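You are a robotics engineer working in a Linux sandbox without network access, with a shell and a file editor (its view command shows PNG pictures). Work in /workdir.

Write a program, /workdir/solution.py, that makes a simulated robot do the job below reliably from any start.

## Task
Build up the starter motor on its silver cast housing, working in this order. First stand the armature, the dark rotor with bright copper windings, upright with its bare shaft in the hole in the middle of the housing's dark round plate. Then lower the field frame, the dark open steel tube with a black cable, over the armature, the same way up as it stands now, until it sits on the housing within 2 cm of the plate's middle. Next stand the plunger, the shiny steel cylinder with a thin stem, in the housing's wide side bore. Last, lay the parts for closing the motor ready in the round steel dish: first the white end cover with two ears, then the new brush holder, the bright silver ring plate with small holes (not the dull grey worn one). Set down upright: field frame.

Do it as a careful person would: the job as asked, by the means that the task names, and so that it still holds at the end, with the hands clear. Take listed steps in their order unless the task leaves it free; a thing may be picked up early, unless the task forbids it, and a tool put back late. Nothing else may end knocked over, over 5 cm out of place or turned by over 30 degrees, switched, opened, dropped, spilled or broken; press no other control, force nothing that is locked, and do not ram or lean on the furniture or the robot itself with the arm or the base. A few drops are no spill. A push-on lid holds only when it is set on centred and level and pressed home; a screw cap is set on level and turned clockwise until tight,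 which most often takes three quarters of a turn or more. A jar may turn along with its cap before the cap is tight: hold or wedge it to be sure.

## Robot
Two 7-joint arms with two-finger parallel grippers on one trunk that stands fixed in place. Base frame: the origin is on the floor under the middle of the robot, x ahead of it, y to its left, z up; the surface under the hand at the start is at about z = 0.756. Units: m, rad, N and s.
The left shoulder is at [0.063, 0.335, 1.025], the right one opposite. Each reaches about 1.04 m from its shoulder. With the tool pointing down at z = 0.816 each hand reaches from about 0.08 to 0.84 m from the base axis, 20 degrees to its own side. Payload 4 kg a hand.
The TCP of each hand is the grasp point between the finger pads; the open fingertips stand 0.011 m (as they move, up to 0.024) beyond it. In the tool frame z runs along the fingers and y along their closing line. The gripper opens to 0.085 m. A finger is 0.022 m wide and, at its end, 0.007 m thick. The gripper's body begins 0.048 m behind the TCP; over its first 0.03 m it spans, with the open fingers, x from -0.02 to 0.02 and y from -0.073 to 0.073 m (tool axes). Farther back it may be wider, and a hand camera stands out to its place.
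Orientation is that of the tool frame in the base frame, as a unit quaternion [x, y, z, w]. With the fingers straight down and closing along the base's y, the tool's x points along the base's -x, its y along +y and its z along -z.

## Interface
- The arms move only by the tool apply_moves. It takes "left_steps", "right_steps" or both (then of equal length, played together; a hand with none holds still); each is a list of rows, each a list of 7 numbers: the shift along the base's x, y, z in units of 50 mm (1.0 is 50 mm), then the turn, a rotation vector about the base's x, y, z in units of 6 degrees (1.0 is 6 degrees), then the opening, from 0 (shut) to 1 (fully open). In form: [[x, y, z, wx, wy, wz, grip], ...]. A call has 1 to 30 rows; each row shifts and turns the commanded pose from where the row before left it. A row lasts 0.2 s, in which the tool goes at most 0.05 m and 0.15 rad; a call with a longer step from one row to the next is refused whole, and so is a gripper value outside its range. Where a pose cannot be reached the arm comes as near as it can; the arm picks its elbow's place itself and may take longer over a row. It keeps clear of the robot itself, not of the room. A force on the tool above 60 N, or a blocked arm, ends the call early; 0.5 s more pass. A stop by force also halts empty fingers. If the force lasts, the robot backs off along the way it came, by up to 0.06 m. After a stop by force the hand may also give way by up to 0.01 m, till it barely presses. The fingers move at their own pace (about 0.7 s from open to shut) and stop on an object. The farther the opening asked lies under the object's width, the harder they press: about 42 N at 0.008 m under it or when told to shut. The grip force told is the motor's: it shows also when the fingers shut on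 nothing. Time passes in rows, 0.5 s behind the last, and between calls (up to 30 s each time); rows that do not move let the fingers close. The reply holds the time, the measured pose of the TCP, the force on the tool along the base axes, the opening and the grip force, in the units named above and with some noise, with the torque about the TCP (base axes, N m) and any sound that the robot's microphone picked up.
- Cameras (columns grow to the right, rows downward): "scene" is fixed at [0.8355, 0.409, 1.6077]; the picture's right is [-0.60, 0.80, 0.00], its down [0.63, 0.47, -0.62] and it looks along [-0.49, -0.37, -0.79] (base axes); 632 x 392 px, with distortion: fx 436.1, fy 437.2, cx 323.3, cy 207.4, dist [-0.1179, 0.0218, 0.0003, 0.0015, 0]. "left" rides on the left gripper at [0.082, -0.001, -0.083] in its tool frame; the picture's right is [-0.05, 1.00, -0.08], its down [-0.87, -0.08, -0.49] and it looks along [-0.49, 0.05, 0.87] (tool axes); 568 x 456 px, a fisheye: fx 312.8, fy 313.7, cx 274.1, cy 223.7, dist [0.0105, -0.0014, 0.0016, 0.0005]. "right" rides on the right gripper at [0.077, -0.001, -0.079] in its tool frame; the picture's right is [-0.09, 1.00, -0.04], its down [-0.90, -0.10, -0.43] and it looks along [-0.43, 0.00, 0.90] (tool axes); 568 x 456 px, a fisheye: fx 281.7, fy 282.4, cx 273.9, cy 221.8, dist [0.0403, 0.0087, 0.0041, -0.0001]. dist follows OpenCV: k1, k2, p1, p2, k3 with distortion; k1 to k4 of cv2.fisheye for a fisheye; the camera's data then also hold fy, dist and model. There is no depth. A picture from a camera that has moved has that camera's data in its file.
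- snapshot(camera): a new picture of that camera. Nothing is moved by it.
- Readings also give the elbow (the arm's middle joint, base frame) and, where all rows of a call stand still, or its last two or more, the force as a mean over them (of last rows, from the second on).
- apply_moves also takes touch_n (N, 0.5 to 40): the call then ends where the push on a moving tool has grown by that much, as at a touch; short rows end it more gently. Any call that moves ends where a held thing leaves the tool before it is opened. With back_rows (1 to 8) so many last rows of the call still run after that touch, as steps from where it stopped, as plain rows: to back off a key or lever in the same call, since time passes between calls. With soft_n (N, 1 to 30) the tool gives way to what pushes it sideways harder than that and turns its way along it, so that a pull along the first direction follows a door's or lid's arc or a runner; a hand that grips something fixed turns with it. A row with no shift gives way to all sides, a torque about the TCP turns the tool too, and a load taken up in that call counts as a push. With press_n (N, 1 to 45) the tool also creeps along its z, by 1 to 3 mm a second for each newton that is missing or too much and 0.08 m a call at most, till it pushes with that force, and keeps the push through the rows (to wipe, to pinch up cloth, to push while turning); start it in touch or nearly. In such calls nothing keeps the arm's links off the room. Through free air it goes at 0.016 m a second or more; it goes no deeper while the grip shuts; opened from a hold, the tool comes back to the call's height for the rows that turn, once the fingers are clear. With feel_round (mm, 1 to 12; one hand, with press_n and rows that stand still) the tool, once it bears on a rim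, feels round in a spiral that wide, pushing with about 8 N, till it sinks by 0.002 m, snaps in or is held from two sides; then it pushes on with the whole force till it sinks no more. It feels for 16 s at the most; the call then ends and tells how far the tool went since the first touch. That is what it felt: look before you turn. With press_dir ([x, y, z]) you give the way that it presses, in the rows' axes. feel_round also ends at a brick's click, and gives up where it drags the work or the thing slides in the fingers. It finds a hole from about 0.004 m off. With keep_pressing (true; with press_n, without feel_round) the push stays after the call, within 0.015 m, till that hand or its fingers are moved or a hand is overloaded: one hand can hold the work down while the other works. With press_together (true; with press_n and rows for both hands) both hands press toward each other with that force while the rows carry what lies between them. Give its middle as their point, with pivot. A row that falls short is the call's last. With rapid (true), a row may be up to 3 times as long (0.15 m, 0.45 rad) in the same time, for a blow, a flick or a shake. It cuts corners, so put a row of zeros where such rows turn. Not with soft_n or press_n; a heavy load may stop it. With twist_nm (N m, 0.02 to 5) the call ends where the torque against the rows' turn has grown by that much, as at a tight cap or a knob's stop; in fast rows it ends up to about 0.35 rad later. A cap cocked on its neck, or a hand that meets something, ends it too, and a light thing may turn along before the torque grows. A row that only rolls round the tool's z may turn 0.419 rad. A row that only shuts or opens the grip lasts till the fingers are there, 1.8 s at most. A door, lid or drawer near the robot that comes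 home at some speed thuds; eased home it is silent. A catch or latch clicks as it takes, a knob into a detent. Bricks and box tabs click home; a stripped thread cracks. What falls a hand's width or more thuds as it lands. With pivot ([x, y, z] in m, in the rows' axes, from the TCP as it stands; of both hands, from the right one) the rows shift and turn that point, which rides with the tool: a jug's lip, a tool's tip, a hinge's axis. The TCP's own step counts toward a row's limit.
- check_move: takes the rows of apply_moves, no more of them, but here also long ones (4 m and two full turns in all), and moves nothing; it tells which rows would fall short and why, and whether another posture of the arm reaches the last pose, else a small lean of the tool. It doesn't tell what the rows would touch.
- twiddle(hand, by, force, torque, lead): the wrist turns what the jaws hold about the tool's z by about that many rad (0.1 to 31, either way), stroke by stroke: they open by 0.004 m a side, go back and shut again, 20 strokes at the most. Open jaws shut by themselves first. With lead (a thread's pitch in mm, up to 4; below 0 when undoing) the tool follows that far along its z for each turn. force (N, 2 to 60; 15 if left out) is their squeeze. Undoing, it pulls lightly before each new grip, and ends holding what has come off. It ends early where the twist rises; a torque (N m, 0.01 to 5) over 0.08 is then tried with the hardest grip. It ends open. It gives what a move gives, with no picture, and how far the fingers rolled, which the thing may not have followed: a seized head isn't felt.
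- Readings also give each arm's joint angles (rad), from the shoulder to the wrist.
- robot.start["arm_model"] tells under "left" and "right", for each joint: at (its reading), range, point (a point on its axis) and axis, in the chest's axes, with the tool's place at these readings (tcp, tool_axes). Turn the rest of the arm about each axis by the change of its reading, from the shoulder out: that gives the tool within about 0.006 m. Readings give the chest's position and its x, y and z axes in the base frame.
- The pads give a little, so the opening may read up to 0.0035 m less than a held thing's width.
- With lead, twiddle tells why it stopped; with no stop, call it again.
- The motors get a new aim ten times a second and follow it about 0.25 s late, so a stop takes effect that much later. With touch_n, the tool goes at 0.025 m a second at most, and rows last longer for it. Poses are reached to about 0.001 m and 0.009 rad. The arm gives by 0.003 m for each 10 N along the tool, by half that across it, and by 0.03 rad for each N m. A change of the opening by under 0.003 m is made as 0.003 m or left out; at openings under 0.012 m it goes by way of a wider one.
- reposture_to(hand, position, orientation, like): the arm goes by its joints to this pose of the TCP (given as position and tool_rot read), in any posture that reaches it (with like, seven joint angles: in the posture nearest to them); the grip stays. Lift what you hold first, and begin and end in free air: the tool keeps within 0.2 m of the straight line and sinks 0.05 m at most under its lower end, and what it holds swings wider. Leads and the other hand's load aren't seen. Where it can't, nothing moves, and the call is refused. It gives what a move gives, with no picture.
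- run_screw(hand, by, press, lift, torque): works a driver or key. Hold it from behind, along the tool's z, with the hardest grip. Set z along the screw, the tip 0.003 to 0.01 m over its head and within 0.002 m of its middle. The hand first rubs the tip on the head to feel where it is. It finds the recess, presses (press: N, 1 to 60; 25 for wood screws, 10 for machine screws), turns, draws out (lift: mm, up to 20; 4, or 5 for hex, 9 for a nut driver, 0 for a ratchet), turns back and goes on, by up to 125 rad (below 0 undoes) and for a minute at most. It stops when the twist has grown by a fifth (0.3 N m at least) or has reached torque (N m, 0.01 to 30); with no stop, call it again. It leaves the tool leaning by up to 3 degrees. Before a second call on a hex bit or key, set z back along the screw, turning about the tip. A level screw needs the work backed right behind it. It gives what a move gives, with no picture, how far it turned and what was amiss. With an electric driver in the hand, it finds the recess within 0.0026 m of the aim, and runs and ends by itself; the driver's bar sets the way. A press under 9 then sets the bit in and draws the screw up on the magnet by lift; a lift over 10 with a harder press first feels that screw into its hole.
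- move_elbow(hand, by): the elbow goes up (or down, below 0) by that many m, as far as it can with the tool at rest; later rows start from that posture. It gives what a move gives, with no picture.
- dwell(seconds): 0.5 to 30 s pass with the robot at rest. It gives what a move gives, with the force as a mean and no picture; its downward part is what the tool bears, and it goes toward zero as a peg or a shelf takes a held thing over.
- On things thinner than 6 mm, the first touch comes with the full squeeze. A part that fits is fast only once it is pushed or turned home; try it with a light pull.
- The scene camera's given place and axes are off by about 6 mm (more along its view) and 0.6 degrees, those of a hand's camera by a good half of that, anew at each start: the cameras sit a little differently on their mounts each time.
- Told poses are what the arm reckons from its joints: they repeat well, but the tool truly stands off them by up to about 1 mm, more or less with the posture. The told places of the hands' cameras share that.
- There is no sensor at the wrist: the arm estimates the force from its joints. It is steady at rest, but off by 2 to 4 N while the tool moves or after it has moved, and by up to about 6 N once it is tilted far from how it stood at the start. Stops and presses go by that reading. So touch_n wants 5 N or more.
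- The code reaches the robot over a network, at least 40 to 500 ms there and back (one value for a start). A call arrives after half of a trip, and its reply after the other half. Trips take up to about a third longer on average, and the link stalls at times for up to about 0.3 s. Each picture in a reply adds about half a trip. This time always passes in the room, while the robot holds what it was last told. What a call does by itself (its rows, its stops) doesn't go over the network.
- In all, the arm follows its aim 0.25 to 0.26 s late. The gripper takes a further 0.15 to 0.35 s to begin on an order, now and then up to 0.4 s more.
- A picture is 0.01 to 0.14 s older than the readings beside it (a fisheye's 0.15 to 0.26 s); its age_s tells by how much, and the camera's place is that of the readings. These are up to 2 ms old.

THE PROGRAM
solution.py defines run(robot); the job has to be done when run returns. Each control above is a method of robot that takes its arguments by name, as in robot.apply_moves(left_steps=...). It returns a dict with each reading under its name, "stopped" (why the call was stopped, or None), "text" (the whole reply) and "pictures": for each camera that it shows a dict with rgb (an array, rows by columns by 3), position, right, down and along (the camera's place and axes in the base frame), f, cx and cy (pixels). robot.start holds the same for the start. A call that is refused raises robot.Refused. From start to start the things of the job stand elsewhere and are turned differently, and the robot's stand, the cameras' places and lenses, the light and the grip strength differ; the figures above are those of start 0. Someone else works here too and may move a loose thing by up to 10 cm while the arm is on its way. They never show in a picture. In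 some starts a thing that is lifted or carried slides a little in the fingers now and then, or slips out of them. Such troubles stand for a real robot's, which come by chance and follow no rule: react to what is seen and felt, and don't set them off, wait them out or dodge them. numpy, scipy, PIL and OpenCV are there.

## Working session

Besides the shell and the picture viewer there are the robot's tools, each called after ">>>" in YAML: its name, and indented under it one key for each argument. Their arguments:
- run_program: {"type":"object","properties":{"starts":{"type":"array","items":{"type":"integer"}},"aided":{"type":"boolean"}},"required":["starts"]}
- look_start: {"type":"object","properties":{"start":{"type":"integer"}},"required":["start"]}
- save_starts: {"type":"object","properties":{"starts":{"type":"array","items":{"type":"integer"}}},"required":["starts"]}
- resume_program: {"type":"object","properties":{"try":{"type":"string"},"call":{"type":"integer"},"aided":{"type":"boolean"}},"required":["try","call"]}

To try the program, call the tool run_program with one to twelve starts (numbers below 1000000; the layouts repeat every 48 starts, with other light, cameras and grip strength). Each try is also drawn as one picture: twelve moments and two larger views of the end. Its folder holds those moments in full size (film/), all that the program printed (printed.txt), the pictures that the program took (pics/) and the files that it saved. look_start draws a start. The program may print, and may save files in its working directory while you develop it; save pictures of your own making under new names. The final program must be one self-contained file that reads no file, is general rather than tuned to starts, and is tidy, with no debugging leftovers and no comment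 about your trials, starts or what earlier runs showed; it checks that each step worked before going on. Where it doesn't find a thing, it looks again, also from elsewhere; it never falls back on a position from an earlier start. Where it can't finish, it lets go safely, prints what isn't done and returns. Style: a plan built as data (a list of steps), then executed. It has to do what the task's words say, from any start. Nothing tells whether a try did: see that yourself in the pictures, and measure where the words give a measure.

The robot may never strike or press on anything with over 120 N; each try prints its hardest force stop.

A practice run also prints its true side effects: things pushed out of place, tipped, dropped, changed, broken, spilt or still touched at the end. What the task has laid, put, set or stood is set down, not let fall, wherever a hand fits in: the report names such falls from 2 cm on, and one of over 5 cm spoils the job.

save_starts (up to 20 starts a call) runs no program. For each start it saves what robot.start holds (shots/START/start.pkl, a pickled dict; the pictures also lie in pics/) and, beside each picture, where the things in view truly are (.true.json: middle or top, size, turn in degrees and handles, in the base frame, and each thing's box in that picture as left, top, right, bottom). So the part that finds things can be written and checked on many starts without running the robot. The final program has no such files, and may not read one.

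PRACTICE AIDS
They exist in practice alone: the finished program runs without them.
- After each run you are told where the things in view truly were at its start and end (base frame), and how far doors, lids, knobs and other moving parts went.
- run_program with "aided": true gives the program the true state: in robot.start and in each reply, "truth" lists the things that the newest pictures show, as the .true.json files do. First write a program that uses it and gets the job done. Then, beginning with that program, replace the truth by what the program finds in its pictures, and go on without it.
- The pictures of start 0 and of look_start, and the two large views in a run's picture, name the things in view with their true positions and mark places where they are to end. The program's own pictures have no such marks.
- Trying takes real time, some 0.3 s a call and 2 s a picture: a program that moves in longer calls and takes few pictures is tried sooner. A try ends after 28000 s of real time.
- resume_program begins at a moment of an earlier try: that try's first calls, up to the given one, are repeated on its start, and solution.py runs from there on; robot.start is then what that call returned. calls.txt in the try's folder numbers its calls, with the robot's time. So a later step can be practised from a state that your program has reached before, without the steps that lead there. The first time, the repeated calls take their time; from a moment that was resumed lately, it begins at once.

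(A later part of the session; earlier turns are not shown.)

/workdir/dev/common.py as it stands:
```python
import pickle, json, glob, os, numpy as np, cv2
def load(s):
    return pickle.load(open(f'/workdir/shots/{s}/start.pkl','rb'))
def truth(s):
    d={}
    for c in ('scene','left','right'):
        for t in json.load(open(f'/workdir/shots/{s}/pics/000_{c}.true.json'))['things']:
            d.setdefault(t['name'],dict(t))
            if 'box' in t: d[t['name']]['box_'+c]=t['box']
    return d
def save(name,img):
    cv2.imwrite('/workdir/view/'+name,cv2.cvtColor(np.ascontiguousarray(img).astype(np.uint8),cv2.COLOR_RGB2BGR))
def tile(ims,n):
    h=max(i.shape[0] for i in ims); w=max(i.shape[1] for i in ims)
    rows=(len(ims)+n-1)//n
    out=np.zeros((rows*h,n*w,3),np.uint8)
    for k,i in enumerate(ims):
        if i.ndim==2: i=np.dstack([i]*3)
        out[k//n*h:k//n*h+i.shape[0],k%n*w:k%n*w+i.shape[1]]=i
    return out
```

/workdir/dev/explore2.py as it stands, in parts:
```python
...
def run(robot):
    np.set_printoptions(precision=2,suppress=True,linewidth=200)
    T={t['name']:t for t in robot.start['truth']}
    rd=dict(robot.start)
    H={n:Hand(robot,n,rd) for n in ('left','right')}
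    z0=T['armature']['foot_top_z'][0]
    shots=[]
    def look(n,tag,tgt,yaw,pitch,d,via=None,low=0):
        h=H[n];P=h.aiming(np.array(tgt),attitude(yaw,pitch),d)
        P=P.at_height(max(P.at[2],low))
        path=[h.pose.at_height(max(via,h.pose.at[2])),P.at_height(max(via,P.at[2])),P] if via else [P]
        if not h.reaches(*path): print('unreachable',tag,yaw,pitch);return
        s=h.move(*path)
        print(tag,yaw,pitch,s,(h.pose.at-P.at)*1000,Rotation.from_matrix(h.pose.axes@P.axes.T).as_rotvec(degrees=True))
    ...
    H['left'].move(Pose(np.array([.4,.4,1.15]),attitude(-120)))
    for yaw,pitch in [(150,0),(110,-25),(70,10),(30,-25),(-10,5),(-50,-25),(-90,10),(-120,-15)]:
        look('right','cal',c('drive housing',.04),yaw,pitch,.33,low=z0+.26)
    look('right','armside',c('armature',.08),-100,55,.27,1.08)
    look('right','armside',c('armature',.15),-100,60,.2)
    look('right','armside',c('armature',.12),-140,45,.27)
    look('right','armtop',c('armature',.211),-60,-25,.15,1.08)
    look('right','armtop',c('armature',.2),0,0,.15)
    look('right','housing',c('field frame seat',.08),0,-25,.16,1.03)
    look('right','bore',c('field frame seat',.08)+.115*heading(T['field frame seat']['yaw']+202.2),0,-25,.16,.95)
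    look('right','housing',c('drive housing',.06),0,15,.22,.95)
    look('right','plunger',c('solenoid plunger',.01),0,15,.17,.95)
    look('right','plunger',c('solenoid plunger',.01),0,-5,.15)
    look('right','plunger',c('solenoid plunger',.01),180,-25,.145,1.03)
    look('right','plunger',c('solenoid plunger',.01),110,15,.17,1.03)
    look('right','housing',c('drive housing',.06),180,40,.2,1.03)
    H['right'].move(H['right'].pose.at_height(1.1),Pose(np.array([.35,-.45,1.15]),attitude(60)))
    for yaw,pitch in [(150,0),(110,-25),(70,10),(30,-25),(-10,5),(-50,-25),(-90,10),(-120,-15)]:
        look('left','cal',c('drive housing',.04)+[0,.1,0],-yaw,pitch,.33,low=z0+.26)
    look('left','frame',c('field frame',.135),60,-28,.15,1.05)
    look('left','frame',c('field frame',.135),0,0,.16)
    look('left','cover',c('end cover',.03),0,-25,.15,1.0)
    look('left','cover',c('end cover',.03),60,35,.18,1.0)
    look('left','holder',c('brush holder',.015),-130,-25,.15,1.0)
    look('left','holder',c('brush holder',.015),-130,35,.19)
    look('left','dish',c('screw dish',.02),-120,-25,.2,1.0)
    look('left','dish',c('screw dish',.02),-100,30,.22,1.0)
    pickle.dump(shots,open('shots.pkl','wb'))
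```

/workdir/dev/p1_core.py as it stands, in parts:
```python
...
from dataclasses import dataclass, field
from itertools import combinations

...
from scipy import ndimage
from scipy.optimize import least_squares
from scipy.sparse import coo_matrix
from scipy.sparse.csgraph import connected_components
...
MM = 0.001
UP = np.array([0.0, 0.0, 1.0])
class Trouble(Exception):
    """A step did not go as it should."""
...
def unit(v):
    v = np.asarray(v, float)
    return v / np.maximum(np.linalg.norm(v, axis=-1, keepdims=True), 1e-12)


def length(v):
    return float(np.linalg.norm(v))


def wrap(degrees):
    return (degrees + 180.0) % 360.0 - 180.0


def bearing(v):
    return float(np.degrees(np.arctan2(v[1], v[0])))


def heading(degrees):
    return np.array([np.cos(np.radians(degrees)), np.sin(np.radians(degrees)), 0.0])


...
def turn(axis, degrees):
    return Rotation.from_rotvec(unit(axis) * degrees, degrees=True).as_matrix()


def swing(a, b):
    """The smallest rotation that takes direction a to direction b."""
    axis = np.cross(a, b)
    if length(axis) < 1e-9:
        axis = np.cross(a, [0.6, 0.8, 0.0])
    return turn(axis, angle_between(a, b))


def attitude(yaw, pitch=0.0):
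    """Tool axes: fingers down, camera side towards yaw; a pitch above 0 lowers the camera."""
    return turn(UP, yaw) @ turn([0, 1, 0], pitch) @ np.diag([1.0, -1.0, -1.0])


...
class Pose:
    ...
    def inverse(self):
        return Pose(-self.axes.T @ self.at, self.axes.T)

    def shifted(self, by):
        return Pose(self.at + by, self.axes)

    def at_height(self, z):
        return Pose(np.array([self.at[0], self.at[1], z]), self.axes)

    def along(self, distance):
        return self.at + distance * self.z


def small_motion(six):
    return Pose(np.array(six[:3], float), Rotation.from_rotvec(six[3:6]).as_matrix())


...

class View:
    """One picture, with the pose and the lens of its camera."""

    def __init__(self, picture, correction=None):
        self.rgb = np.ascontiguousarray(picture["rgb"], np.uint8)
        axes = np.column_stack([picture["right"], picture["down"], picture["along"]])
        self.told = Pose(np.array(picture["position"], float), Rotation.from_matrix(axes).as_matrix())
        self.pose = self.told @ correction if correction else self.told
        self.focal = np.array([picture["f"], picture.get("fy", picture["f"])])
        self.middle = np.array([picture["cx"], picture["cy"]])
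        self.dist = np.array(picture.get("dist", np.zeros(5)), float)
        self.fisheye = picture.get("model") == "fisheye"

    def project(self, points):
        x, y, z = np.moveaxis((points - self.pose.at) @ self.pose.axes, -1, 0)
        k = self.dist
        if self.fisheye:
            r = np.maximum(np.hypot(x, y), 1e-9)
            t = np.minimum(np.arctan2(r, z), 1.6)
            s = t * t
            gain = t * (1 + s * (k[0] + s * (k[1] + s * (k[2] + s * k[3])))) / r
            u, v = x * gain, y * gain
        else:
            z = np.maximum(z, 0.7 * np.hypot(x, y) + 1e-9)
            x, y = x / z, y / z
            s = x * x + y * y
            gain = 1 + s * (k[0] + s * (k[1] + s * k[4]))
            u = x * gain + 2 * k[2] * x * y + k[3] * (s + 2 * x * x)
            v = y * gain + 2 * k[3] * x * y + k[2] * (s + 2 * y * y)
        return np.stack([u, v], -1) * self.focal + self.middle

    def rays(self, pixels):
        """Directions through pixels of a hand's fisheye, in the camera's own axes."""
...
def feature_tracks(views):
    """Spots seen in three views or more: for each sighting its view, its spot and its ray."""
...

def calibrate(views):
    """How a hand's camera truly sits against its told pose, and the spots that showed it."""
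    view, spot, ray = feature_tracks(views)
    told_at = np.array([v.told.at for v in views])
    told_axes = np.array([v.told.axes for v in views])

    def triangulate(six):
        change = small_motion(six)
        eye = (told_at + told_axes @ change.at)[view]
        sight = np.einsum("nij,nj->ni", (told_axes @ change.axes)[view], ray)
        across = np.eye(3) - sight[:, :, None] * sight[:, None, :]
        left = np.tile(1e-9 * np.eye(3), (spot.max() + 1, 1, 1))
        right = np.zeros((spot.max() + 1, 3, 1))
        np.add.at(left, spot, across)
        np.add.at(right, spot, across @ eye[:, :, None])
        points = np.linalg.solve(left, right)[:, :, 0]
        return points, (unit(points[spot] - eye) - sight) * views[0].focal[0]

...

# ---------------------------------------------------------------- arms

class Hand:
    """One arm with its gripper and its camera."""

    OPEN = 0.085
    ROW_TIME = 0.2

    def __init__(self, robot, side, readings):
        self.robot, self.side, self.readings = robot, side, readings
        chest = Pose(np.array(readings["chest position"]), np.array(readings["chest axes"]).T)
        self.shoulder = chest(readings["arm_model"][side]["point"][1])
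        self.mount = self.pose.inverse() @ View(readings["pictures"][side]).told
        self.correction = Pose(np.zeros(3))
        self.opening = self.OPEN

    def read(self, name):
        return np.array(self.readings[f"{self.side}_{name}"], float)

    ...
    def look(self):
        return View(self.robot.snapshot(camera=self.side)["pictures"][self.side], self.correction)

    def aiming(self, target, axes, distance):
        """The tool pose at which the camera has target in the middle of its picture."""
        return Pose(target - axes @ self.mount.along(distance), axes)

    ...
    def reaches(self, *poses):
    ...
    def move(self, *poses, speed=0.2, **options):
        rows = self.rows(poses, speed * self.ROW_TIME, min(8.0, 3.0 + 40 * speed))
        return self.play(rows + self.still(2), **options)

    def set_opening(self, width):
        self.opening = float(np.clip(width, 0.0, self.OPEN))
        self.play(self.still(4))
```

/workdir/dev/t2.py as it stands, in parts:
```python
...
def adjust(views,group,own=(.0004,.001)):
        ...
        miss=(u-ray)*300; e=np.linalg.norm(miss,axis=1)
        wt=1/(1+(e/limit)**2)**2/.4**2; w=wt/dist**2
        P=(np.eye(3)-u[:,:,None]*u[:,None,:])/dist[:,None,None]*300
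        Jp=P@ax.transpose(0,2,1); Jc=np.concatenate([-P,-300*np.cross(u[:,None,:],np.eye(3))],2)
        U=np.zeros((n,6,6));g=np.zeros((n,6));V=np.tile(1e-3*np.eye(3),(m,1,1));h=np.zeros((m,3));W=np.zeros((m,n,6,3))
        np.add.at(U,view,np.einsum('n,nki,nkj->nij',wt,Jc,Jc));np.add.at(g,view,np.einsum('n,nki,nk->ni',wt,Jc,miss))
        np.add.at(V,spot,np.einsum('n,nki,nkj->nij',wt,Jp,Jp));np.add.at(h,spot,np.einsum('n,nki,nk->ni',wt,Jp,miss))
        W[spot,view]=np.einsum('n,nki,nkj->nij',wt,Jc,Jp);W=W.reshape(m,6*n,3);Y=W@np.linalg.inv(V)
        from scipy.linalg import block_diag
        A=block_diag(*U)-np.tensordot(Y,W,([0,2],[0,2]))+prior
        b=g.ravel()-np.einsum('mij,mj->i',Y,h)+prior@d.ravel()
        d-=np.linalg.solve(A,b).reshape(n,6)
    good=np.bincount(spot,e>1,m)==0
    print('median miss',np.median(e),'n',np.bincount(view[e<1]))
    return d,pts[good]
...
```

View /workdir/view/a.png

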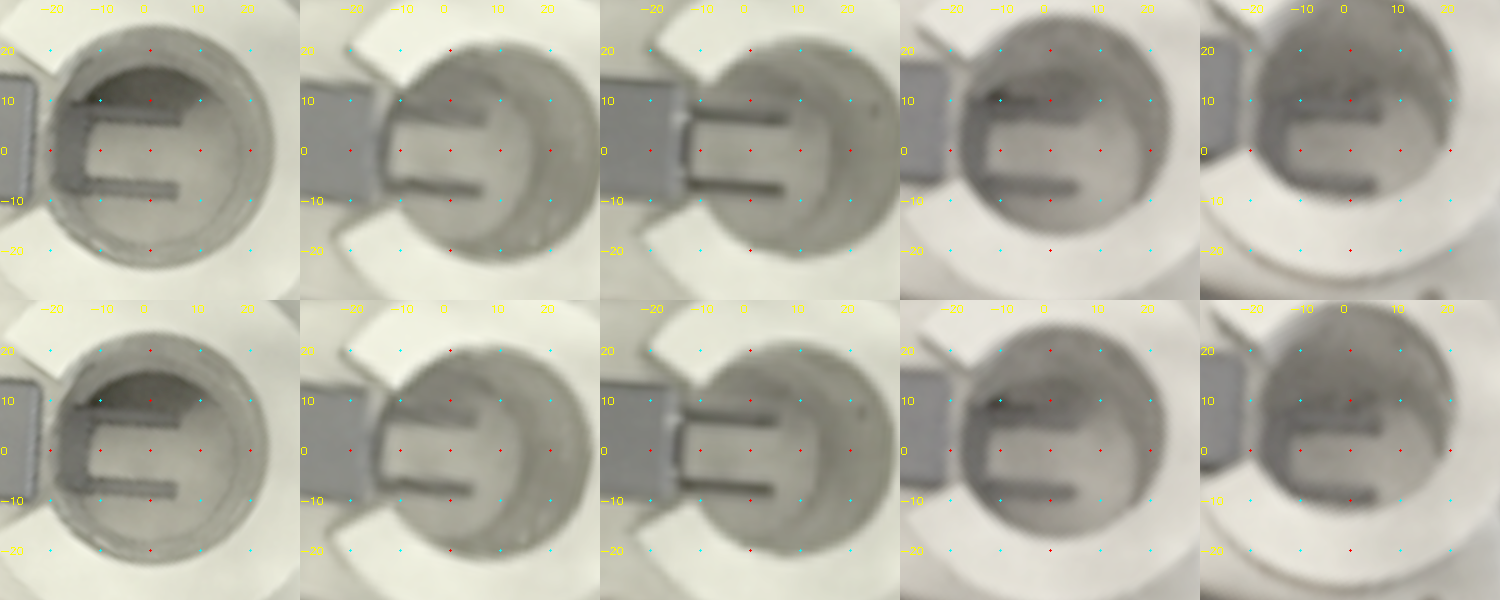

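```bash
cd /workdir/dev; python3 - <<'EOF'
s=open('p1_core.py').read()
a=s.index('def calibrate(views):');b=s.index('# ---------------------------------------------------------------- arms')
s=s[:a]+'''def sums(index, values, count):
    total = np.zeros((count, *values.shape[1:]))
    np.add.at(total, index, values)
    return total


def adjust_bundle(views):
    """How far each camera truly stood off its told pose (six numbers a view), and the spots seen."""
    view, spot, ray = feature_tracks(views)
    if len(spot) < 200:
        raise Trouble("the hands' cameras show too little to be calibrated")
    count, spots, pixel = len(views), spot.max() + 1, 1 / views[0].focal[0]
    same_camera = np.array([[a.side == b.side for a in views] for b in views])
    mount_error = np.diag(np.square([0.003, 0.003, 0.008, 0.006, 0.006, 0.006]))
    arm_error = np.diag(np.square([0.0004] * 3 + [0.001] * 3))
    prior = np.linalg.inv(np.kron(same_camera, mount_error) + np.kron(np.eye(count), arm_error))
    offsets, weight = np.zeros((count, 6)), np.ones(len(spot))
    for limit in np.array([10, 6, 3, 2, 1, 1, 0.6, 0.6, 0.6, 0.6]) * pixel:
        poses = [v.told @ small_motion(six) for v, six in zip(views, offsets)]
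        eye, axes = np.array([p.at for p in poses])[view], np.array([p.axes for p in poses])[view]
        sight = np.einsum("nij,nj->ni", axes, ray)
        across = (np.eye(3) - sight[:, :, None] * sight[:, None, :]) * weight[:, None, None]
        points = np.linalg.solve(sums(spot, across, spots) + 1e-12 * np.eye(3),
                                 sums(spot, across @ eye[:, :, None], spots))[:, :, 0]
        local = np.einsum("nji,nj->ni", axes, points[spot] - eye)
        depth, seen = np.linalg.norm(local, axis=1), unit(local)
        miss = np.linalg.norm(seen - ray, axis=1)
        trust = 1 / (1 + (miss / limit) ** 2)
        weight = (trust / depth) ** 2
        gain = (trust / (0.4 * pixel))[:, None, None]
        by_shift = (np.eye(3) - seen[:, :, None] * seen[:, None, :]) / depth[:, None, None]
        by_spot = gain * (axes @ by_shift)
        by_view = -gain * np.concatenate([by_shift, np.cross(np.eye(3), seen[:, None, :])], 1)
        residue = gain * (seen - ray)[:, :, None]
        coupling = np.zeros((spots, count, 6, 3))
        coupling[spot, view] = by_view @ by_spot.mT
        coupling = coupling.reshape(spots, -1, 3)
        reduced = coupling @ np.linalg.inv(sums(spot, by_spot @ by_spot.mT, spots) + 1e-3 * np.eye(3))
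        stiffness = (block_diag(*sums(view, by_view @ by_view.mT, count)) + prior
                     - np.tensordot(reduced, coupling, ([0, 2], [0, 2])))
        pull = (sums(view, by_view @ residue, count).ravel() + prior @ offsets.ravel()
                - (reduced @ sums(spot, by_spot @ residue, spots)).sum(0).ravel())
        offsets -= np.linalg.solve(stiffness, pull).reshape(count, 6)
    return offsets, points[sums(spot, miss > pixel, spots) == 0]


'''+s[b:]
s=s.replace('from scipy.optimize import least_squares','from scipy.linalg import block_diag')
a=s.index('class View:');b=s.index('    def project(self')
s=s[:a]+'''class View:
    """One picture, with the pose and the lens of its camera."""

    def __init__(self, picture, side, correction=None):
        self.side = side
        self.rgb = np.ascontiguousarray(picture["rgb"], np.uint8)
        self.tone = np.log(cv2.GaussianBlur(self.rgb.astype(np.float32), (0, 0), 0.7) + 30)
        self.clear = np.zeros(self.rgb.shape[:2], np.float32)
        self.clear[4:-4, 4:-4] = 1
        axes = np.column_stack([picture["right"], picture["down"], picture["along"]])
        self.told = Pose(np.array(picture["position"], float), Rotation.from_matrix(axes).as_matrix())
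        self.pose = self.told @ correction if correction else self.told
        self.focal = np.array([picture["f"], picture.get("fy", picture["f"])])
        self.middle = np.array([picture["cx"], picture["cy"]])
        self.dist = np.array(picture.get("dist", np.zeros(5)), float)
        self.fisheye = picture.get("model") == "fisheye"
        row, column = np.indices(self.clear.shape)
        self.clear[np.hypot(column - self.middle[0], row - self.middle[1]) > self.focal[0]] = 0

    def blank(self, corners):
        """Leave out what a convex body with these corners hides."""
        edges = np.linspace(corners[:, None], corners[None], 6).reshape(-1, 3)
        cv2.fillConvexPoly(self.clear, cv2.convexHull(self.project(edges).round().astype(np.int32)), 0)

'''+s[b:]
s=s.replace('''class View:
''','''def sample(image, pixels):
    """An image's values at a grid of pixel positions."""
    return cv2.remap(image, pixels.astype(np.float32), None, cv2.INTER_LINEAR)


class View:
''')
s=s.replace('View(readings["pictures"][side]).told','View(readings["pictures"][side], side).told')
s=s.replace('''        return View(self.robot.snapshot(camera=self.side)["pictures"][self.side], self.correction)
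''','''        picture = self.robot.snapshot(camera=self.side)["pictures"][self.side]
        view = View(picture, self.side, self.correction)
        for corners in gripper_bodies(self.width):
            view.blank((view.pose @ self.mount.inverse())(corners))
        return view
''')
s=s.replace('''class Hand:
''','''def gripper_bodies(width):
    """Corners of the gripper's convex pieces in the tool frame, at this opening."""
    half, tip = width / 2, fingertip_reach(width)
    finger = [(x, y, z) for x in (-0.013, 0.015) for y in (half - 0.003, half + 0.015) for z in (tip - 0.04, tip + 0.003)]
    links = [(x, y, z) for x in (-0.022, 0.022)
             for y, z in ((half - 0.003, tip - 0.034), (half + 0.036, tip - 0.034), (0.0, -0.09), (0.076, -0.09))]
    palm = [(x, y, z) for x in (-0.04, 0.04) for y in (-0.045, 0.045) for z in (-0.1, -0.058)]
    return [np.array(piece) * [1, side, 1] for piece in (finger, links) for side in (1, -1)] + [np.array(palm)]


def fingertip_reach(width):
    """How far the fingertips stand beyond the TCP at this opening."""
    return 0.024 - 0.013 * (width / Hand.OPEN) ** 2.5


class Hand:
''')
open('p1_core.py','w').write(s)
EOF
cat > p2_vision.py <<'EOF'

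# ---------------------------------------------------------------- the parts' shapes

@dataclass(frozen=True)
class Shape:
    """A round part, in mm along its own axis from its foot.

    rims: circles that show as edges (radius, height, tone); walls: cylinders whose outline shows
    (radius, from, to, tone); solids: cylinders that hide what is behind them (radius, from, to);
    marks: the circles by which the standing part is spotted. Tone is 1 where the inside is the
    lighter side of the edge, -1 where it is the darker and 0 where it may be either.
    """
    name: str
    rims: tuple = ()
    walls: tuple = ()
    solids: tuple = ()
    marks: tuple = ()

    @property
    def radius(self):
        return max(solid[0] for solid in self.solids) * MM

    @property
    def height(self):
        return max(solid[2] for solid in self.solids) * MM


PLATE = Shape("housing",
              rims=((7.3, 82, -1), (39.8, 81, -1), (31.3, 86, -1), (55, 67, -1), (60.3, 67, 1)),
              solids=((39, 60, 81), (60, 0, 60)),
              marks=((7.3, 82, -1), (40, 79, -1), (60.3, 67, 1)))
BORE = Shape("side bore",
             rims=((19.5, 75, -1), (31.5, 75, 1)),
             solids=((31.5, 0, 75),),
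             marks=((19.5, 75, -1), (31.5, 75, 1)))
ARMATURE = Shape("armature",
                 rims=((13, 209, 0), (28.5, 147, 1), (28.5, 72, -1)),
                 walls=((28.5, 74, 145, -1), (15, 175, 195, 0), (13, 202, 208, 0), (6.75, 2, 42, 0)),
                 solids=((6.75, 0, 44), (15.5, 44, 52), (24, 52, 72), (28.5, 72, 147), (26, 147, 172),
                         (15, 172, 196), (13, 201, 209)),
                 marks=((28.5, 75, -1), (28.5, 105, -1), (28.5, 135, -1)))
FRAME = Shape("field frame",
              rims=((35, 135, -1), (38.5, 134, 0), (38.5, 0, -1)),
              walls=((38.5, 4, 130, -1),),
              solids=((38.5, 0, 134.5),),
              marks=((35, 135, -1), (38.5, 100, -1), (38.5, 30, -1)))
PLUNGER = Shape("plunger",
                rims=((11.3, 24, 0), (11.3, 65, 0)),
                walls=((11.3, 26, 63, 0), (3, 11, 22, 0), (2.5, 84, 99, 0)),
                solids=((3, 0, 24), (11.3, 24, 65), (2.5, 65, 100)))
COVER = Shape("end cover",
              rims=((17, 37.5, 0), (41.3, 22, 1), (42, 0, 1)),
              walls=((42, 2, 20, 1),),
              solids=((41.5, 0, 22), (17.5, 22, 37.5)),
              marks=((41.5, 22, 1), (42, 8, 1)))
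HOLDER = Shape("brush holder",
               rims=((37.5, 18.5, 1), (18.2, 18.5, -1)),
               solids=((37.5, 0, 18.5),),
               marks=((37.5, 18.5, 1), (18.2, 18.5, -1)))
DISH = Shape("dish",
             rims=((74.5, 41.5, 0), (64, 13.5, 0)),
             solids=((74.5, 0, 41.5),),
             marks=((74, 41.5, 0), (64, 13.5, 0)))


# ---------------------------------------------------------------- finding the parts

def hidden(shape, pose, points, eye):
    """Which points the part at this pose hides from the eye."""
    inward = pose.inverse()
    start = inward(points) / MM
    way = inward(eye) / MM - start
    radius, low, high = np.array(shape.solids, float).T[:, :, None]
    crossings = np.sort([(low + 0.7 - start[:, 2]) / way[:, 2], (high - 0.7 - start[:, 2]) / way[:, 2]], 0).clip(0, 1)
    nearest = -np.sum(start[:, :2] * way[:, :2], 1) / np.sum(way[:, :2] ** 2, 1)
    closest = start[:, :2] + np.clip(nearest, *crossings)[..., None] * way[:, :2]
    inside = (crossings[1] > crossings[0]) & (np.linalg.norm(closest, axis=-1) < radius - 0.7)
    if shape is DISH:
        inside &= np.linalg.norm(start[:, :2] + crossings[1][..., None] * way[:, :2], axis=-1) > radius - 4
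    return inside.any(0)


def outline(shape, pose, eye):
    """Points on the part's edges as the eye sees them, with each edge's run, outside and tone."""
    pieces = []
    for radius, height, tone in shape.rims:
        outside = heading(np.linspace(0, 360, int(24 + radius), endpoint=False))
        pieces.append((outside * radius + height * UP, np.cross(UP, outside), outside, tone))
    local = pose.inverse()(eye) / MM
    for radius, low, high, tone in shape.walls:
        if length(local[:2]) > 1.3 * radius:
            heights = np.linspace(low, high, int(3 + (high - low) / 3))[:, None]
            for side in (1, -1):
                outside = heading(bearing(local) + side * np.degrees(np.arccos(radius / length(local[:2]))))
                pieces.append((outside * radius + heights * UP, UP, outside, tone))
    points, run, outside, tone = np.concatenate([np.broadcast_arrays(*piece) for piece in pieces], 1)
    return pose(points * MM), run @ pose.axes.T, outside @ pose.axes.T, tone[:, 0]


def edges(shape, pose, view, span, others):
    """For the outline's points in view: the pixels to the edge found, its strength, and how they move."""
    points, run, outside, tone = outline(shape, pose, view.pose.at)
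    pixel = view.project(points)
    shown = sample(view.clear, pixel[None])[0] > 0.99
    for other, where in [(shape, pose), *others]:
        shown &= ~hidden(other, where, points, view.pose.at)
    if not shown.any():
        return np.zeros((0, 8))
    points, run, outside, tone, pixel = (a[shown] for a in (points, run, outside, tone, pixel))
    flow = (view.project(points[:, None] + 1e-4 * np.eye(3)) - pixel[:, None]) / 1e-4
    tangent = unit(np.einsum("ni,nij->nj", run, flow))
    normal = tangent[:, ::-1] * [1, -1]
    normal *= np.where(np.einsum("ni,nij,nj->n", outside, flow, normal) < 0, -1, 1)[:, None]
    steps = np.arange(-span - 1, span + 1.01, 0.5)
    line = pixel[:, None] + steps[:, None] * normal[:, None]
    profile = np.mean([sample(view.tone, line + aside * tangent[:, None]) for aside in (-1.2, 0, 1.2)], 0)
    fall = profile[:, :-2] - profile[:, 2:]
    strength = np.where(tone[:, None] == 0, np.sqrt(np.mean(fall ** 2, 2)), tone[:, None] * fall.mean(2))
    before, here, after = strength[:, :-2], strength[:, 1:-1], strength[:, 2:]
    peaks = np.where((here >= before) & (here >= after), here, 0)
    best = np.arange(len(points)), np.argmax(peaks * np.exp(-(steps[2:-2] / span) ** 2), 1)
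    bend = np.minimum(before[best] - 2 * here[best] + after[best], -1e-6)
    offset = steps[2:-2][best[1]] + np.clip(0.25 * (before[best] - after[best]) / bend, -0.25, 0.25)
    by_shift = np.einsum("nij,nj->ni", flow, normal)
    by_turn = np.cross(points - pose.along(shape.height / 2), by_shift)
    return np.column_stack([offset, peaks[best], by_shift, by_turn])


STANDING = (0.02, 0.02, 0.0005, 1e-5, 1e-5, 1e-5)
LYING = (0.02, 0.02, 0.0005, 1e-5, 1e-5, 0.3)
LOOSE = (0.01, 0.01, 0.01, 0.1, 0.1, 0.1)


def fit(shape, pose, views, freedom=STANDING, others=(), spans=(6, 4, 3, 2, 2)):
    """Draws the part's pose onto its edges; also tells what share of its outline is borne out."""
    stiffness, moved, share = np.diag(1 / np.square(freedom)), np.zeros(6), 0.0
    for span in spans:
        found = np.vstack([edges(shape, pose, view, span, others) for view in views])
        if len(found) < 15:
            return pose, 0.0
        offset, sure, slope = found[:, 0], np.clip(found[:, 1] / 0.03, 0, 1) ** 2, found[:, 2:]
        step = np.zeros(6)
        for limit in np.array([1, 0.6, 0.4, 0.3]) * span:
            weight = sure / (1 + ((offset - slope @ step) / limit) ** 2) ** 2
            step = np.linalg.solve(slope.T * weight @ slope + stiffness, slope.T * weight @ offset - stiffness @ moved)
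        middle = Pose(pose.along(shape.height / 2))
        pose, moved = middle @ small_motion(step) @ middle.inverse() @ pose, moved + step
        share = float(np.mean(sure * (np.abs(offset - slope @ step) < 1.2)))
    return pose, share


class Chart:
    """What some views show on level planes over a patch of the bench."""

    CELL = 0.002

    def __init__(self, views, low, high):
        self.views = views
        self.grid = np.stack(np.mgrid[low[0]:high[0]:self.CELL, low[1]:high[1]:self.CELL], -1)

    def slopes(self, z):
        """Edges on the plane at height z, as complex directions: with their sign, and without."""
        points = np.dstack([self.grid, np.full(self.grid.shape[:2], z)])
        signed, unsigned, seen = 0, 0, 0.3
        for view in self.views:
            pixels = view.project(points)
            slope = np.gradient(cv2.GaussianBlur(sample(view.tone.mean(2), pixels), (0, 0), 0.7))
            slope = slope[0] + 1j * slope[1]
            slope /= np.abs(slope) + 0.04
            shown = cv2.erode(sample(view.clear, pixels), np.ones((5, 5)))
            signed, unsigned, seen = signed + shown * slope, unsigned + shown * slope ** 2, seen + shown
        return signed / seen, unsigned / seen

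    def match(self, slopes, offsets, outside, tone):
        """How well edges at these offsets from each cell, facing these ways, are borne out."""
        facing = outside[:, 0] + 1j * outside[:, 1]
        chart, wanted = (slopes[0], -tone * facing) if tone else (slopes[1], facing ** 2)
        cells = np.round(offsets[:, :2] / self.CELL).astype(int)
        half = np.abs(cells).max()
        kernel = np.zeros((2 * half + 1,) * 2, complex)
        np.add.at(kernel, tuple((cells + half).T), wanted / len(wanted))
        return correlate(chart, kernel, "same", "fft").real

    def peaks(self, score, count):
        cells = np.argwhere(ndimage.maximum_filter(score, 15) == score)
        return [tuple(cell) for cell in cells[np.argsort(-score[tuple(cells.T)])[:count]]]

    def standing(self, shape, bench, count=4):
        """Likely poses of a part that stands on its foot."""
        outside = heading(np.arange(0, 360, 2))
        score = sum(self.match(self.slopes(bench + height * MM), outside * radius * MM, outside, tone)
                    for radius, height, tone in shape.marks)
        return [Pose(np.append(self.grid[cell], bench)) for cell in self.peaks(score, count)]

    def lying(self, shape, bench, count=6):
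        """Likely poses of a part that lies on its side, either way round."""
        slopes = self.slopes(bench + shape.radius)
        radius, low, high, tone = shape.walls[0]
        half, spread = (high - low) / 2 + 2, np.linspace(-1, 1, 30)[:, None]
        ways, scores = heading(np.arange(0, 180, 7.5)), []
        for way in ways:
            across = np.cross(UP, way)
            sides = [(s * across * radius + spread * way * half, s * across) for s in (1, -1)]
            sides += [(s * way * half + spread * across * radius, s * way) for s in (1, -1)]
            offsets, outside = np.concatenate([np.broadcast_arrays(*side) for side in sides], 1)
            scores.append(self.match(slopes, offsets * MM, outside, tone or 1))
        poses = []
        for cell in self.peaks(np.max(scores, 0), count):
            way, middle = ways[np.argmax([s[cell] for s in scores])], np.append(self.grid[cell], bench + shape.radius)
            poses += [Pose(middle - s * way * (low + high) / 2 * MM, swing(UP, s * way)) for s in (1, -1)]
        return poses

EOF
python3 - <<'EOF'
s=open('p1_core.py').read()
s=s.replace('''    return np.array([np.cos(np.radians(degrees)), np.sin(np.radians(degrees)), 0.0])''','''    angle = np.radians(degrees)
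    return np.stack([np.cos(angle), np.sin(angle), np.zeros_like(angle)], -1)''')
s=s.replace('from scipy.sparse import coo','from scipy.signal import correlate\nfrom scipy.sparse import coo')
open('p1_core.py','w').write(s)
EOF
cat > t5.py <<'EOF'
from common import *
exec(open('p1_core.py').read()+open('p2_vision.py').read())
import time
np.set_printoptions(precision=1,suppress=True,linewidth=200)
S=pickle.load(open('../runs/006_start0/shots.pkl','rb'));d=pickle.load(open('d6.pkl','rb'))
V=[View(s[2],s[1],small_motion(x)) for s,x in zip(S,d)]
for v,s in zip(V,S):
    for c in gripper_bodies(.085): v.blank(Pose(s[3],s[4])(c))
cal=V[:7]+V[20:27]
if __name__=='__main__':
  t=time.time();o,p=adjust_bundle(cal+[V[12],V[14],V[27]]);print(o[0]*1000,o[8]*1000,time.time()-t)
  ch=Chart(cal,(.28,-.7),(.95,.65))
  for sh,close in ((PLATE,[12,14]),(BORE,[13,14]),(ARMATURE,[10,11]),(FRAME,[27,28]),(COVER,[29,30]),(HOLDER,[31,32]),(DISH,[33,34]),(PLUNGER,[16,17,18])):
    t=time.time()
    c=ch.lying(sh,.756,3) if sh is PLUNGER else ch.standing(sh,.756)
    fr=LYING if sh is PLUNGER else STANDING
    r=[fit(sh,p,cal,fr) for p in c]
    print(sh.name,round(time.time()-t,1),[(str(p.at*1000),round(q,2)) for p,q in r])
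    p=max(r,key=lambda x:x[1])[0]
    for cl in [[i] for i in close]+[close]:
        p2,q=fit(sh,p,[V[i] for i in cl],fr);print('    ',cl,p2.at*1000,round(q,2),p2.z*57.3)
  save('a.png',tile([V[i].rgb*(.5+.5*V[i].clear[...,None])+[60,0,0]*(1-V[i].clear[...,None]) for i in (12,29)],2))
EOF
python3 t5.py
```

```text
[ -1.3  -2.  -10.6   0.8  -2.8   4.4] [-1.5 -2.6 -0.5 -2.   2.4 -1.2] 3.006385087966919
housing 0.7 [('[552.8 -91.6 755.9]', 0.85), ('[ 760.8 -341.7  756. ]', 0.25), ('[785.3 334.1 756.1]', 0.21), ('[618.2 390.1 755.9]', 0.17)]
     [12] [552.6 -91.9 755.9] 0.88 [-0.  -0.  57.3]
     [14] [553.  -91.8 756.2] 0.84 [ 0.  -0.  57.3]
     [12, 14] [552.7 -91.9 755.9] 0.85 [ 0.  -0.  57.3]
side bore 0.5 [('[498.4  10.  755.8]', 0.81), ('[788.5 339.8 756. ]', 0.34), ('[ 768.2 -367.4  756. ]', 0.46), ('[462.9 -24.3 755.9]', 0.18)]
     [13] [498.4   9.9 755.7] 0.83 [ 0.  -0.  57.3]
     [14] [498.6  10.1 755.7] 0.83 [-0.  -0.  57.3]
     [13, 14] [498.4   9.9 755.5] 0.82 [-0.  -0.  57.3]
armature 0.8 [('[ 484.5 -311.3  755.8]', 0.86), ('[560.2 151.6 755.8]', 0.26), ('[ 702.3 -306.3  755.9]', 0.13), ('[ 725.1 -313.9  756. ]', 0.16)]
     [10] [ 483.5 -311.   755.8] 0.42 [-0.   0.  57.3]
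     [11] [ 484.7 -311.5  755.9] 0.67 [-0.   0.  57.3]
     [10, 11] [ 484.7 -311.4  756. ] 0.59 [-0.   0.  57.3]
field frame 0.8 [('[553.2 146.4 756.4]', 0.77), ('[ 498.6 -289.6  756. ]', 0.12), ('[ 493.8 -316.7  756. ]', 0.21), ('[536.1 127.2 755.9]', 0.21)]
     [27] [553.2 146.3 756.3] 0.81 [-0.  -0.  57.3]
     [28] [553.6 146.3 756.4] 0.52 [-0.  -0.  57.3]
     [27, 28] [553.4 146.3 756.1] 0.63 [-0.  -0.  57.3]
end cover 0.6 [('[562.8 299.7 756.3]', 0.78), ('[385.1 123.8 754.1]', 0.27), ('[391.2 344.8 755.8]', 0.25), ('[472.4 109.6 756. ]', 0.16)]
     [29] [562.9 299.4 756.4] 0.83 [-0.  -0.  57.3]
     [30] [562.6 298.7 756.4] 0.83 [-0.  -0.  57.3]
     [29, 30] [562.9 299.3 756.7] 0.83 [-0.  -0.  57.3]
brush holder 0.5 [('[388.5 121.3 756.2]', 0.98), ('[846.3 379.9 756. ]', 0.36), ('[823.1 358.  756. ]', 0.3), ('[892.5 354.4 756. ]', 0.37)]
     [31] [388.5 121.6 756.1] 1.0 [ 0.  -0.  57.3]
     [32] [387.3 120.  756.4] 0.8 [ 0.  -0.  57.3]
     [31, 32] [388.5 121.6 756. ] 0.83 [ 0.  -0.  57.3]
dish 0.5 [('[408.7 340.4 756.3]', 0.89), ('[ 561.6 -101.1  755.6]', 0.35), ('[ 838.2 -428.7  756. ]', 0.63), ('[ 767.6 -372.6  756.1]', 0.36)]
     [33] [408.5 341.7 756.5] 0.69 [ 0.  -0.  57.3]
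     [34] [408.1 341.7 755.7] 0.82 [ 0.  -0.  57.3]
     [33, 34] [408.3 341.6 755.9] 0.77 [ 0.  -0.  57.3]
plunger 0.7 [('[ 382.3 -207.2  766.8]', 0.8), ('[ 470.4 -194.5  766.6]', 0.71), ('[373.   74.2 767.3]', 0.4), ('[436.2 136.6 767.3]', 0.41), ('[409.8  78.  767.3]', 0.39), ('[338.3 130.9 767.3]', 0.38)]
     [16] [ 381.7 -207.7  767. ] 0.78 [56.7  8.1  0. ]
     [17] [ 381.6 -206.8  766.8] 0.9 [56.8  7.5  0. ]
     [18] [ 382.  -208.9  767. ] 0.86 [56.6  9.2 -0. ]
     [16, 17, 18] [ 381.7 -207.4  767.2] 0.79 [56.7  8.  -0. ]
```

View /workdir/view/a.png

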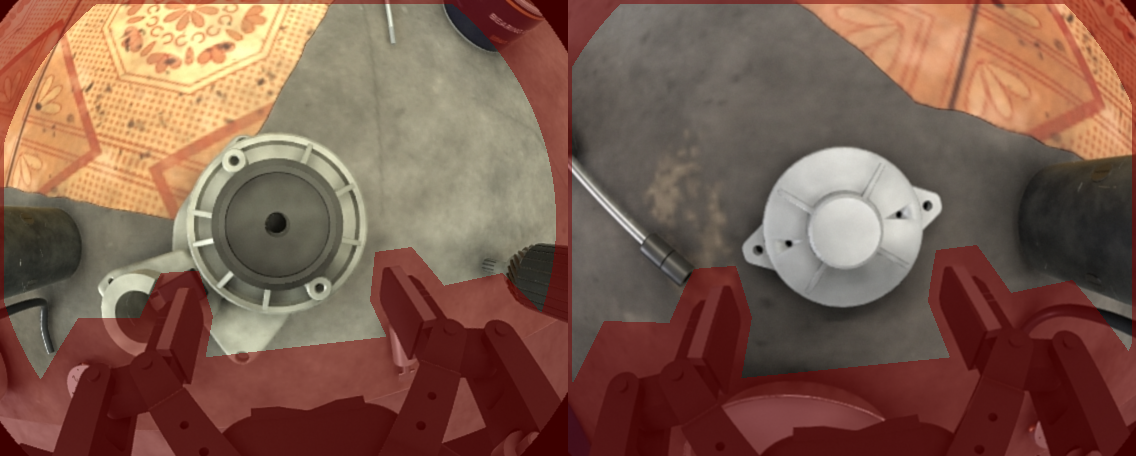

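```bash
cd /workdir/dev; python3 - <<'EOF'
s=open('p1_core.py').read()
a=s.index('    finger = [(x, y, z)');b=s.index('def fingertip_reach')
s=s[:a]+'''    finger = list(product((-0.013, 0.013), (half - 0.002, half + 0.012), (tip - 0.04, tip + 0.002)))
    knuckle = list(product((-0.015, 0.015), (half, half + 0.029), (tip - 0.06, tip - 0.039)))
    link = [(x, y, z) for x in (-0.02, 0.02)
            for y, z in ((half, tip - 0.041), (half + 0.014, tip - 0.04), (0.004, -0.085), (0.076, -0.085))]
    palm = list(product((-0.034, 0.034), (-0.04, 0.04), (-0.09, -0.068)))
    return [np.array(piece) * [1, side, 1] for piece in (finger, knuckle, link, palm) for side in (1, -1)]


'''+s[b:]
s=s.replace('import combinations','import combinations, product')
open('p1_core.py','w').write(s)
EOF
cat > explore3.py <<'EOF'

import pickle,os
np.set_printoptions(precision=1,suppress=True,linewidth=200)
SURVEY=[(0.42,0.20,1.08,140,0),(0.58,0.06,1.05,90,-25),(0.66,0.15,1.18,10,-35),(0.50,0.15,1.05,10,0),(0.58,0.42,1.06,-10,-25),(0.50,0.45,1.08,-70,5),(0.45,0.3,1.05,-130,10)]
def run(robot):
    rd=dict(robot.start)
    H={n:Hand(robot,n,rd) for n in ('left','right')};L,R=H['left'],H['right']
    def tr(*names):
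        T={t['name']:t for t in rd['truth']}
        for n in names: print('   TRUTH',{k:v for k,v in T.get(n,{}).items() if k in('name','centre','yaw','tilt','foot_top_z')})
    def st(h,tag,s=None): print(tag,'t',rd['t'],h.pose.at*1000,'F',h.read('wrist_force'),'w',round(h.width*1000,1),s or '',[v for k,v in rd.items() if 'sound' in k or 'heard' in k])
    def go(h,*P,**k):
        if not h.reaches(*P): print('UNREACHABLE',P[-1].at*1000)
        s=h.move(*P,**k)
        if s: print('stopped',s)
    def view(h,tgt,yaw,pitch,d):
        go(h,h.aiming(tgt,attitude(yaw,pitch),d));return h.look()
    park={'left':Pose(np.array([.42,.42,1.12]),attitude(0)),'right':Pose(np.array([.42,-.45,1.12]),attitude(0))}
    V=[]
    go(R,Pose(np.array([.36,-.3,1.12]),attitude(140)))
    for h,sg in ((L,1),(R,-1)):
        for x,y,z,yaw,pitch in SURVEY:
            go(h,Pose(np.array([x,sg*y,z]),attitude(-sg*yaw,pitch)),speed=.24);V.append(h.look())
        if h is L: go(L,Pose(np.array([.42,.4,1.1]),attitude(90)))
    off,pts=adjust_bundle(V)
    for v,o in zip(V,off): v.pose=v.told@small_motion(o)
    for h in (L,R):
        o=off[[v.side==h.side for v in V]];h.correction=small_motion(o.mean(0));print(h.side,o.mean(0)*1000,o.std(0)*1000)
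    z=pts[:,2];bench=np.median(z[abs(z-np.median(z))<.004]);print('bench',bench)
    ch=Chart(V,(.28,-.7),(.95,.65));P={}
    for sh in (PLATE,BORE,ARMATURE,FRAME,COVER,HOLDER,DISH,PLUNGER):
        c=ch.lying(sh,bench,3) if sh is PLUNGER else ch.standing(sh,bench)
        P[sh],q=max([fit(sh,p,V,LYING if sh is PLUNGER else STANDING) for p in c],key=lambda x:x[1]);print(sh.name,P[sh].at*1000,round(q,2))
    plate=P[PLATE].at
    def settle(h,goal,tipin,n=3):
        for i in range(n):
            e=goal(tipin)-h.pose(tipin);print('    settle',e*1000)
            if length(e[:2])<.0003:break
            h.move(h.pose.shifted(e))
    # armature
    g=Pose(P[ARMATURE].at+[0,0,.2],attitude(20))
    go(R,g.shifted([0,0,.06]));v=R.look();a,q=fit(ARMATURE,P[ARMATURE],[v]);print('hover',a.at*1000,q)
    go(R,g,speed=.06);settle(R,g,np.zeros(3));R.set_opening(.04);st(R,'pre');R.set_opening(.015);st(R,'grasp')
    held=R.pose.inverse()@P[ARMATURE]
    go(R,g.shifted([0,0,.1]),speed=.1);st(R,'lift');v=R.look();a,q=fit(ARMATURE,R.pose@held,[v],LOOSE);h2=R.pose.inverse()@a;print('held',held.at*1000,h2.at*1000,h2.z*57.3,q)
    goal=Pose(plate+[0,0,.1])@held.inverse()
    go(R,goal,speed=.12);st(R,'over');tr('armature')
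    v=R.look();a,q=fit(ARMATURE,R.pose@held,[v],LOOSE);h2=R.pose.inverse()@a;print('held',h2.at*1000,h2.z*57.3,q,'plate',fit(PLATE,P[PLATE],[v],others=[(ARMATURE,a)])[0].at*1000)
    go(L,L.aiming(plate+[0,0,.11],attitude(90,20),.22).at_height(1.05))
    W=[view(L,plate+[0,0,.11],90,20,.22),view(L,plate+[0,0,.11],40,10,.24)]
    go(L,L.pose.at_height(1.05).shifted([0,.1,0]),park['left'])
    for vs in (W,W+[v],[W[0],v]):
        a,q=fit(ARMATURE,R.pose@held,vs,LOOSE);h2=R.pose.inverse()@a;pl=fit(PLATE,P[PLATE],vs,others=[(ARMATURE,a)])[0];print('held',h2.at*1000,h2.z*57.3,q,'plate',pl.at*1000)
    held=h2;plate=np.append(pl.at[:2],bench)
    cur=R.pose@held;goal=Pose(plate+[0,0,.086],swing(cur.z,UP)@cur.axes)@held.inverse()
    for dx,dy in [(0,0),(1,0),(-1,0),(0,1),(0,-1)]:
        gg=goal.shifted([dx*MM,dy*MM,0]);go(R,gg,speed=.05);settle(R,gg,held.at)
        s=R.move(R.pose.shifted([0,0,-.012]),speed=.012,touch_n=5);st(R,'peck',s);print((R.pose(held.at)-plate)*1000)
        if not s:break
    s=R.move(R.pose.shifted([0,0,-.045]),speed=.025,touch_n=9);st(R,'down',s);print((R.pose(held.at)-plate)*1000);print(rd['text'])
    R.set_opening(.05);go(R,R.pose.shifted([0,0,.06]),speed=.08);v=R.look();R.set_opening(.085);tr('armature','drive housing')
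    a,q=fit(ARMATURE,Pose(plate+[0,0,.04]),[v],LOOSE);print('stands',(a.at-plate)*1000,a.z*57.3,q)
    go(R,park['right'])
    # frame
    f=P[FRAME].at;ang=np.arange(0,360,3.)
    ring=f+.047*heading(ang)+[0,0,.121]
    tones=np.array([np.where((sample(v.clear,v.project(ring)[None])[0]>.99),sample(v.tone,v.project(ring)[None])[0].mean(1),np.nan) for v in V])
    t=ndimage.uniform_filter1d(np.nanpercentile(tones,85,axis=0),5,mode='wrap');cable=ang[np.argmin(t)];print('cable',cable,np.sort(t)[[0,10,30]]*100)
    bore=bearing(P[BORE].at-plate)
    yaw=wrap(cable+180)
    g=Pose(f+[0,0,.129],attitude(yaw))
    go(L,g.at_height(1.05),g.shifted([0,0,.04]));v=L.look();a,q=fit(FRAME,P[FRAME],[v]);print('hover',a.at*1000,q)
    go(L,g,speed=.05);L.set_opening(.06);st(L,'grasp');held=L.pose.inverse()@P[FRAME]
    go(L,g.shifted([0,0,.275]),speed=.12);st(L,'lift');v=L.look();a,q=fit(FRAME,L.pose@held,[v],LOOSE);h2=L.pose.inverse()@a;print('held',held.at*1000,h2.at*1000,h2.z*57.3,q)
    goal=Pose(plate+[0,0,.275],turn(UP,25))@held.inverse()
    go(L,goal,speed=.1);st(L,'over');v=L.look()
    w=view(R,plate+[0,0,.25],-90,35,.25)
    a,q=fit(FRAME,L.pose@held,[v,w],LOOSE);h2=L.pose.inverse()@a;print('held',h2.at*1000,h2.z*57.3,q)
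    for k in range(5):
        s=L.move(L.pose.shifted([0,0,-.042]),speed=.025,touch_n=8);st(L,'down',s);print((L.pose(held.at)-plate)*1000);R.look()
        if s:break
    tr('armature','field frame')
    L.set_opening(.085);go(L,L.pose.shifted([0,0,.08]),speed=.06);L.look();go(L,park['left']);tr('armature','field frame','drive housing','field lead')
    # plunger
    go(R,park['right'])
    p=P[PLUNGER];yaw=bearing(p.z)
    vs=[view(R,p.along(.05),yaw,-5,.2),view(R,p.along(.05),yaw,-5,.16)];p,q=fit(PLUNGER,p,vs,LYING);print('plunger',p.at*1000,bearing(p.z),q);yaw=bearing(p.z)
    ax=attitude(yaw,20);tip=np.append(p.along(.082)[:2],bench+.0055);g=Pose(tip-.024*ax[:,2],ax)
    R.set_opening(.03);go(R,g.shifted([0,0,.03]));go(R,g,speed=.04);st(R,'at');R.look();R.set_opening(0);st(R,'grasp');held=R.pose.inverse()@p
    go(R,g.shifted([0,0,.15]),speed=.1);R.look();st(R,'lift');tr('solenoid plunger')
    for az in (bore-90,bore+90,bore-180):
        ax=attitude(az,-70);goal=Pose(np.append(P[BORE].at[:2],bench+.09)-ax@held.at,ax);print('az',az,R.reaches(Pose(R.pose.at,ax),goal,goal.shifted([0,0,-.07])))
    ax=attitude(bore-90,-70);goal=Pose(np.append(P[BORE].at[:2],bench+.09)-ax@held.at,ax)
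    go(R,Pose(R.pose.at+[-.05,.05,.03],attitude(bore-90,-20)),goal.shifted(-.07*heading(bore-90)),goal,speed=.1);v=R.look();st(R,'over');tr('solenoid plunger')
    w=view(L,P[BORE].at+[0,0,.1],90,20,.22)
    a,q=fit(PLUNGER,R.pose@held,[v,w],LOOSE);h2=R.pose.inverse()@a;print('held',held.at*1000,h2.at*1000,a.z*57.3,q)
    s=R.move(R.pose.shifted([0,0,-.08]),speed=.025,touch_n=5);st(R,'down',s);print((R.pose(held.at)-P[BORE].at)*1000);L.look()
    R.set_opening(.03);L.look();go(R,R.pose.shifted(-.05*R.pose.z),speed=.05);tr('solenoid plunger');go(R,R.pose.shifted([0,0,.2]),park['right'])
    go(L,L.pose.at_height(1.0))
    # cover
    c=P[COVER].at;ring=c+.050*heading(ang)+[0,0,.016]
    tones=np.array([np.where((sample(v.clear,v.project(ring)[None])[0]>.99),sample(v.tone,v.project(ring)[None])[0].mean(1),np.nan) for v in V])
    t=np.nanpercentile(tones,20,axis=0);t=ndimage.uniform_filter1d(t+np.roll(t,60),5,mode='wrap');ears=ang[np.argmax(t)];print('ears',ears)
    yaw=(ears+90+90)%180-90
    g=Pose(c+[0,0,.0495],attitude(yaw));L.set_opening(.055);go(L,g.at_height(1.0),g.shifted([0,0,.03]));go(L,g,speed=.05);L.set_opening(.02);st(L,'grasp')
    go(L,g.shifted([0,0,.06]),speed=.1);L.look();d=P[DISH].at
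    away=heading(0)
    goal=Pose(d-.019*away+[0,0,.0495+.06],attitude(0));go(L,goal,speed=.1);s=L.move(goal.shifted([0,0,-.06]),speed=.025,touch_n=5);st(L,'down',s)
    L.set_opening(.055);go(L,goal.shifted([0,0,.03]));L.look();L.set_opening(.085);tr('end cover','steel parts dish')
    c=P[HOLDER].at;g=Pose(c+[0,0,.022],attitude(-43));go(L,g.shifted([0,0,.1]));go(L,g.shifted([0,0,.02]));go(L,g,speed=.04);L.set_opening(.06);st(L,'grasp')
    go(L,g.shifted([0,0,.07]),speed=.1);L.look();held=g.inverse()@P[HOLDER]
    ax=attitude(0,20);goal=Pose(d+.034*away+[0,0,.1],ax);go(L,goal,speed=.1);s=L.move(goal.shifted([0,0,-.06]),speed=.02,touch_n=5);st(L,'down',s);L.look();tr('brush holder')
    L.set_opening(.085);go(L,L.pose.shifted([0,0,.1]),speed=.06);view(L,d,0,-10,.2);view(L,d+[0,0,.03],-90,30,.2);L.move(L.pose.shifted([0,0,.1]));tr('end cover','steel parts dish','brush holder')
    view(L,P[BORE].at+[0,0,.1],90,0,.24)
EOF
cat p1_core.py p2_vision.py explore3.py > ../solution.py
```

```text
(no output)
```

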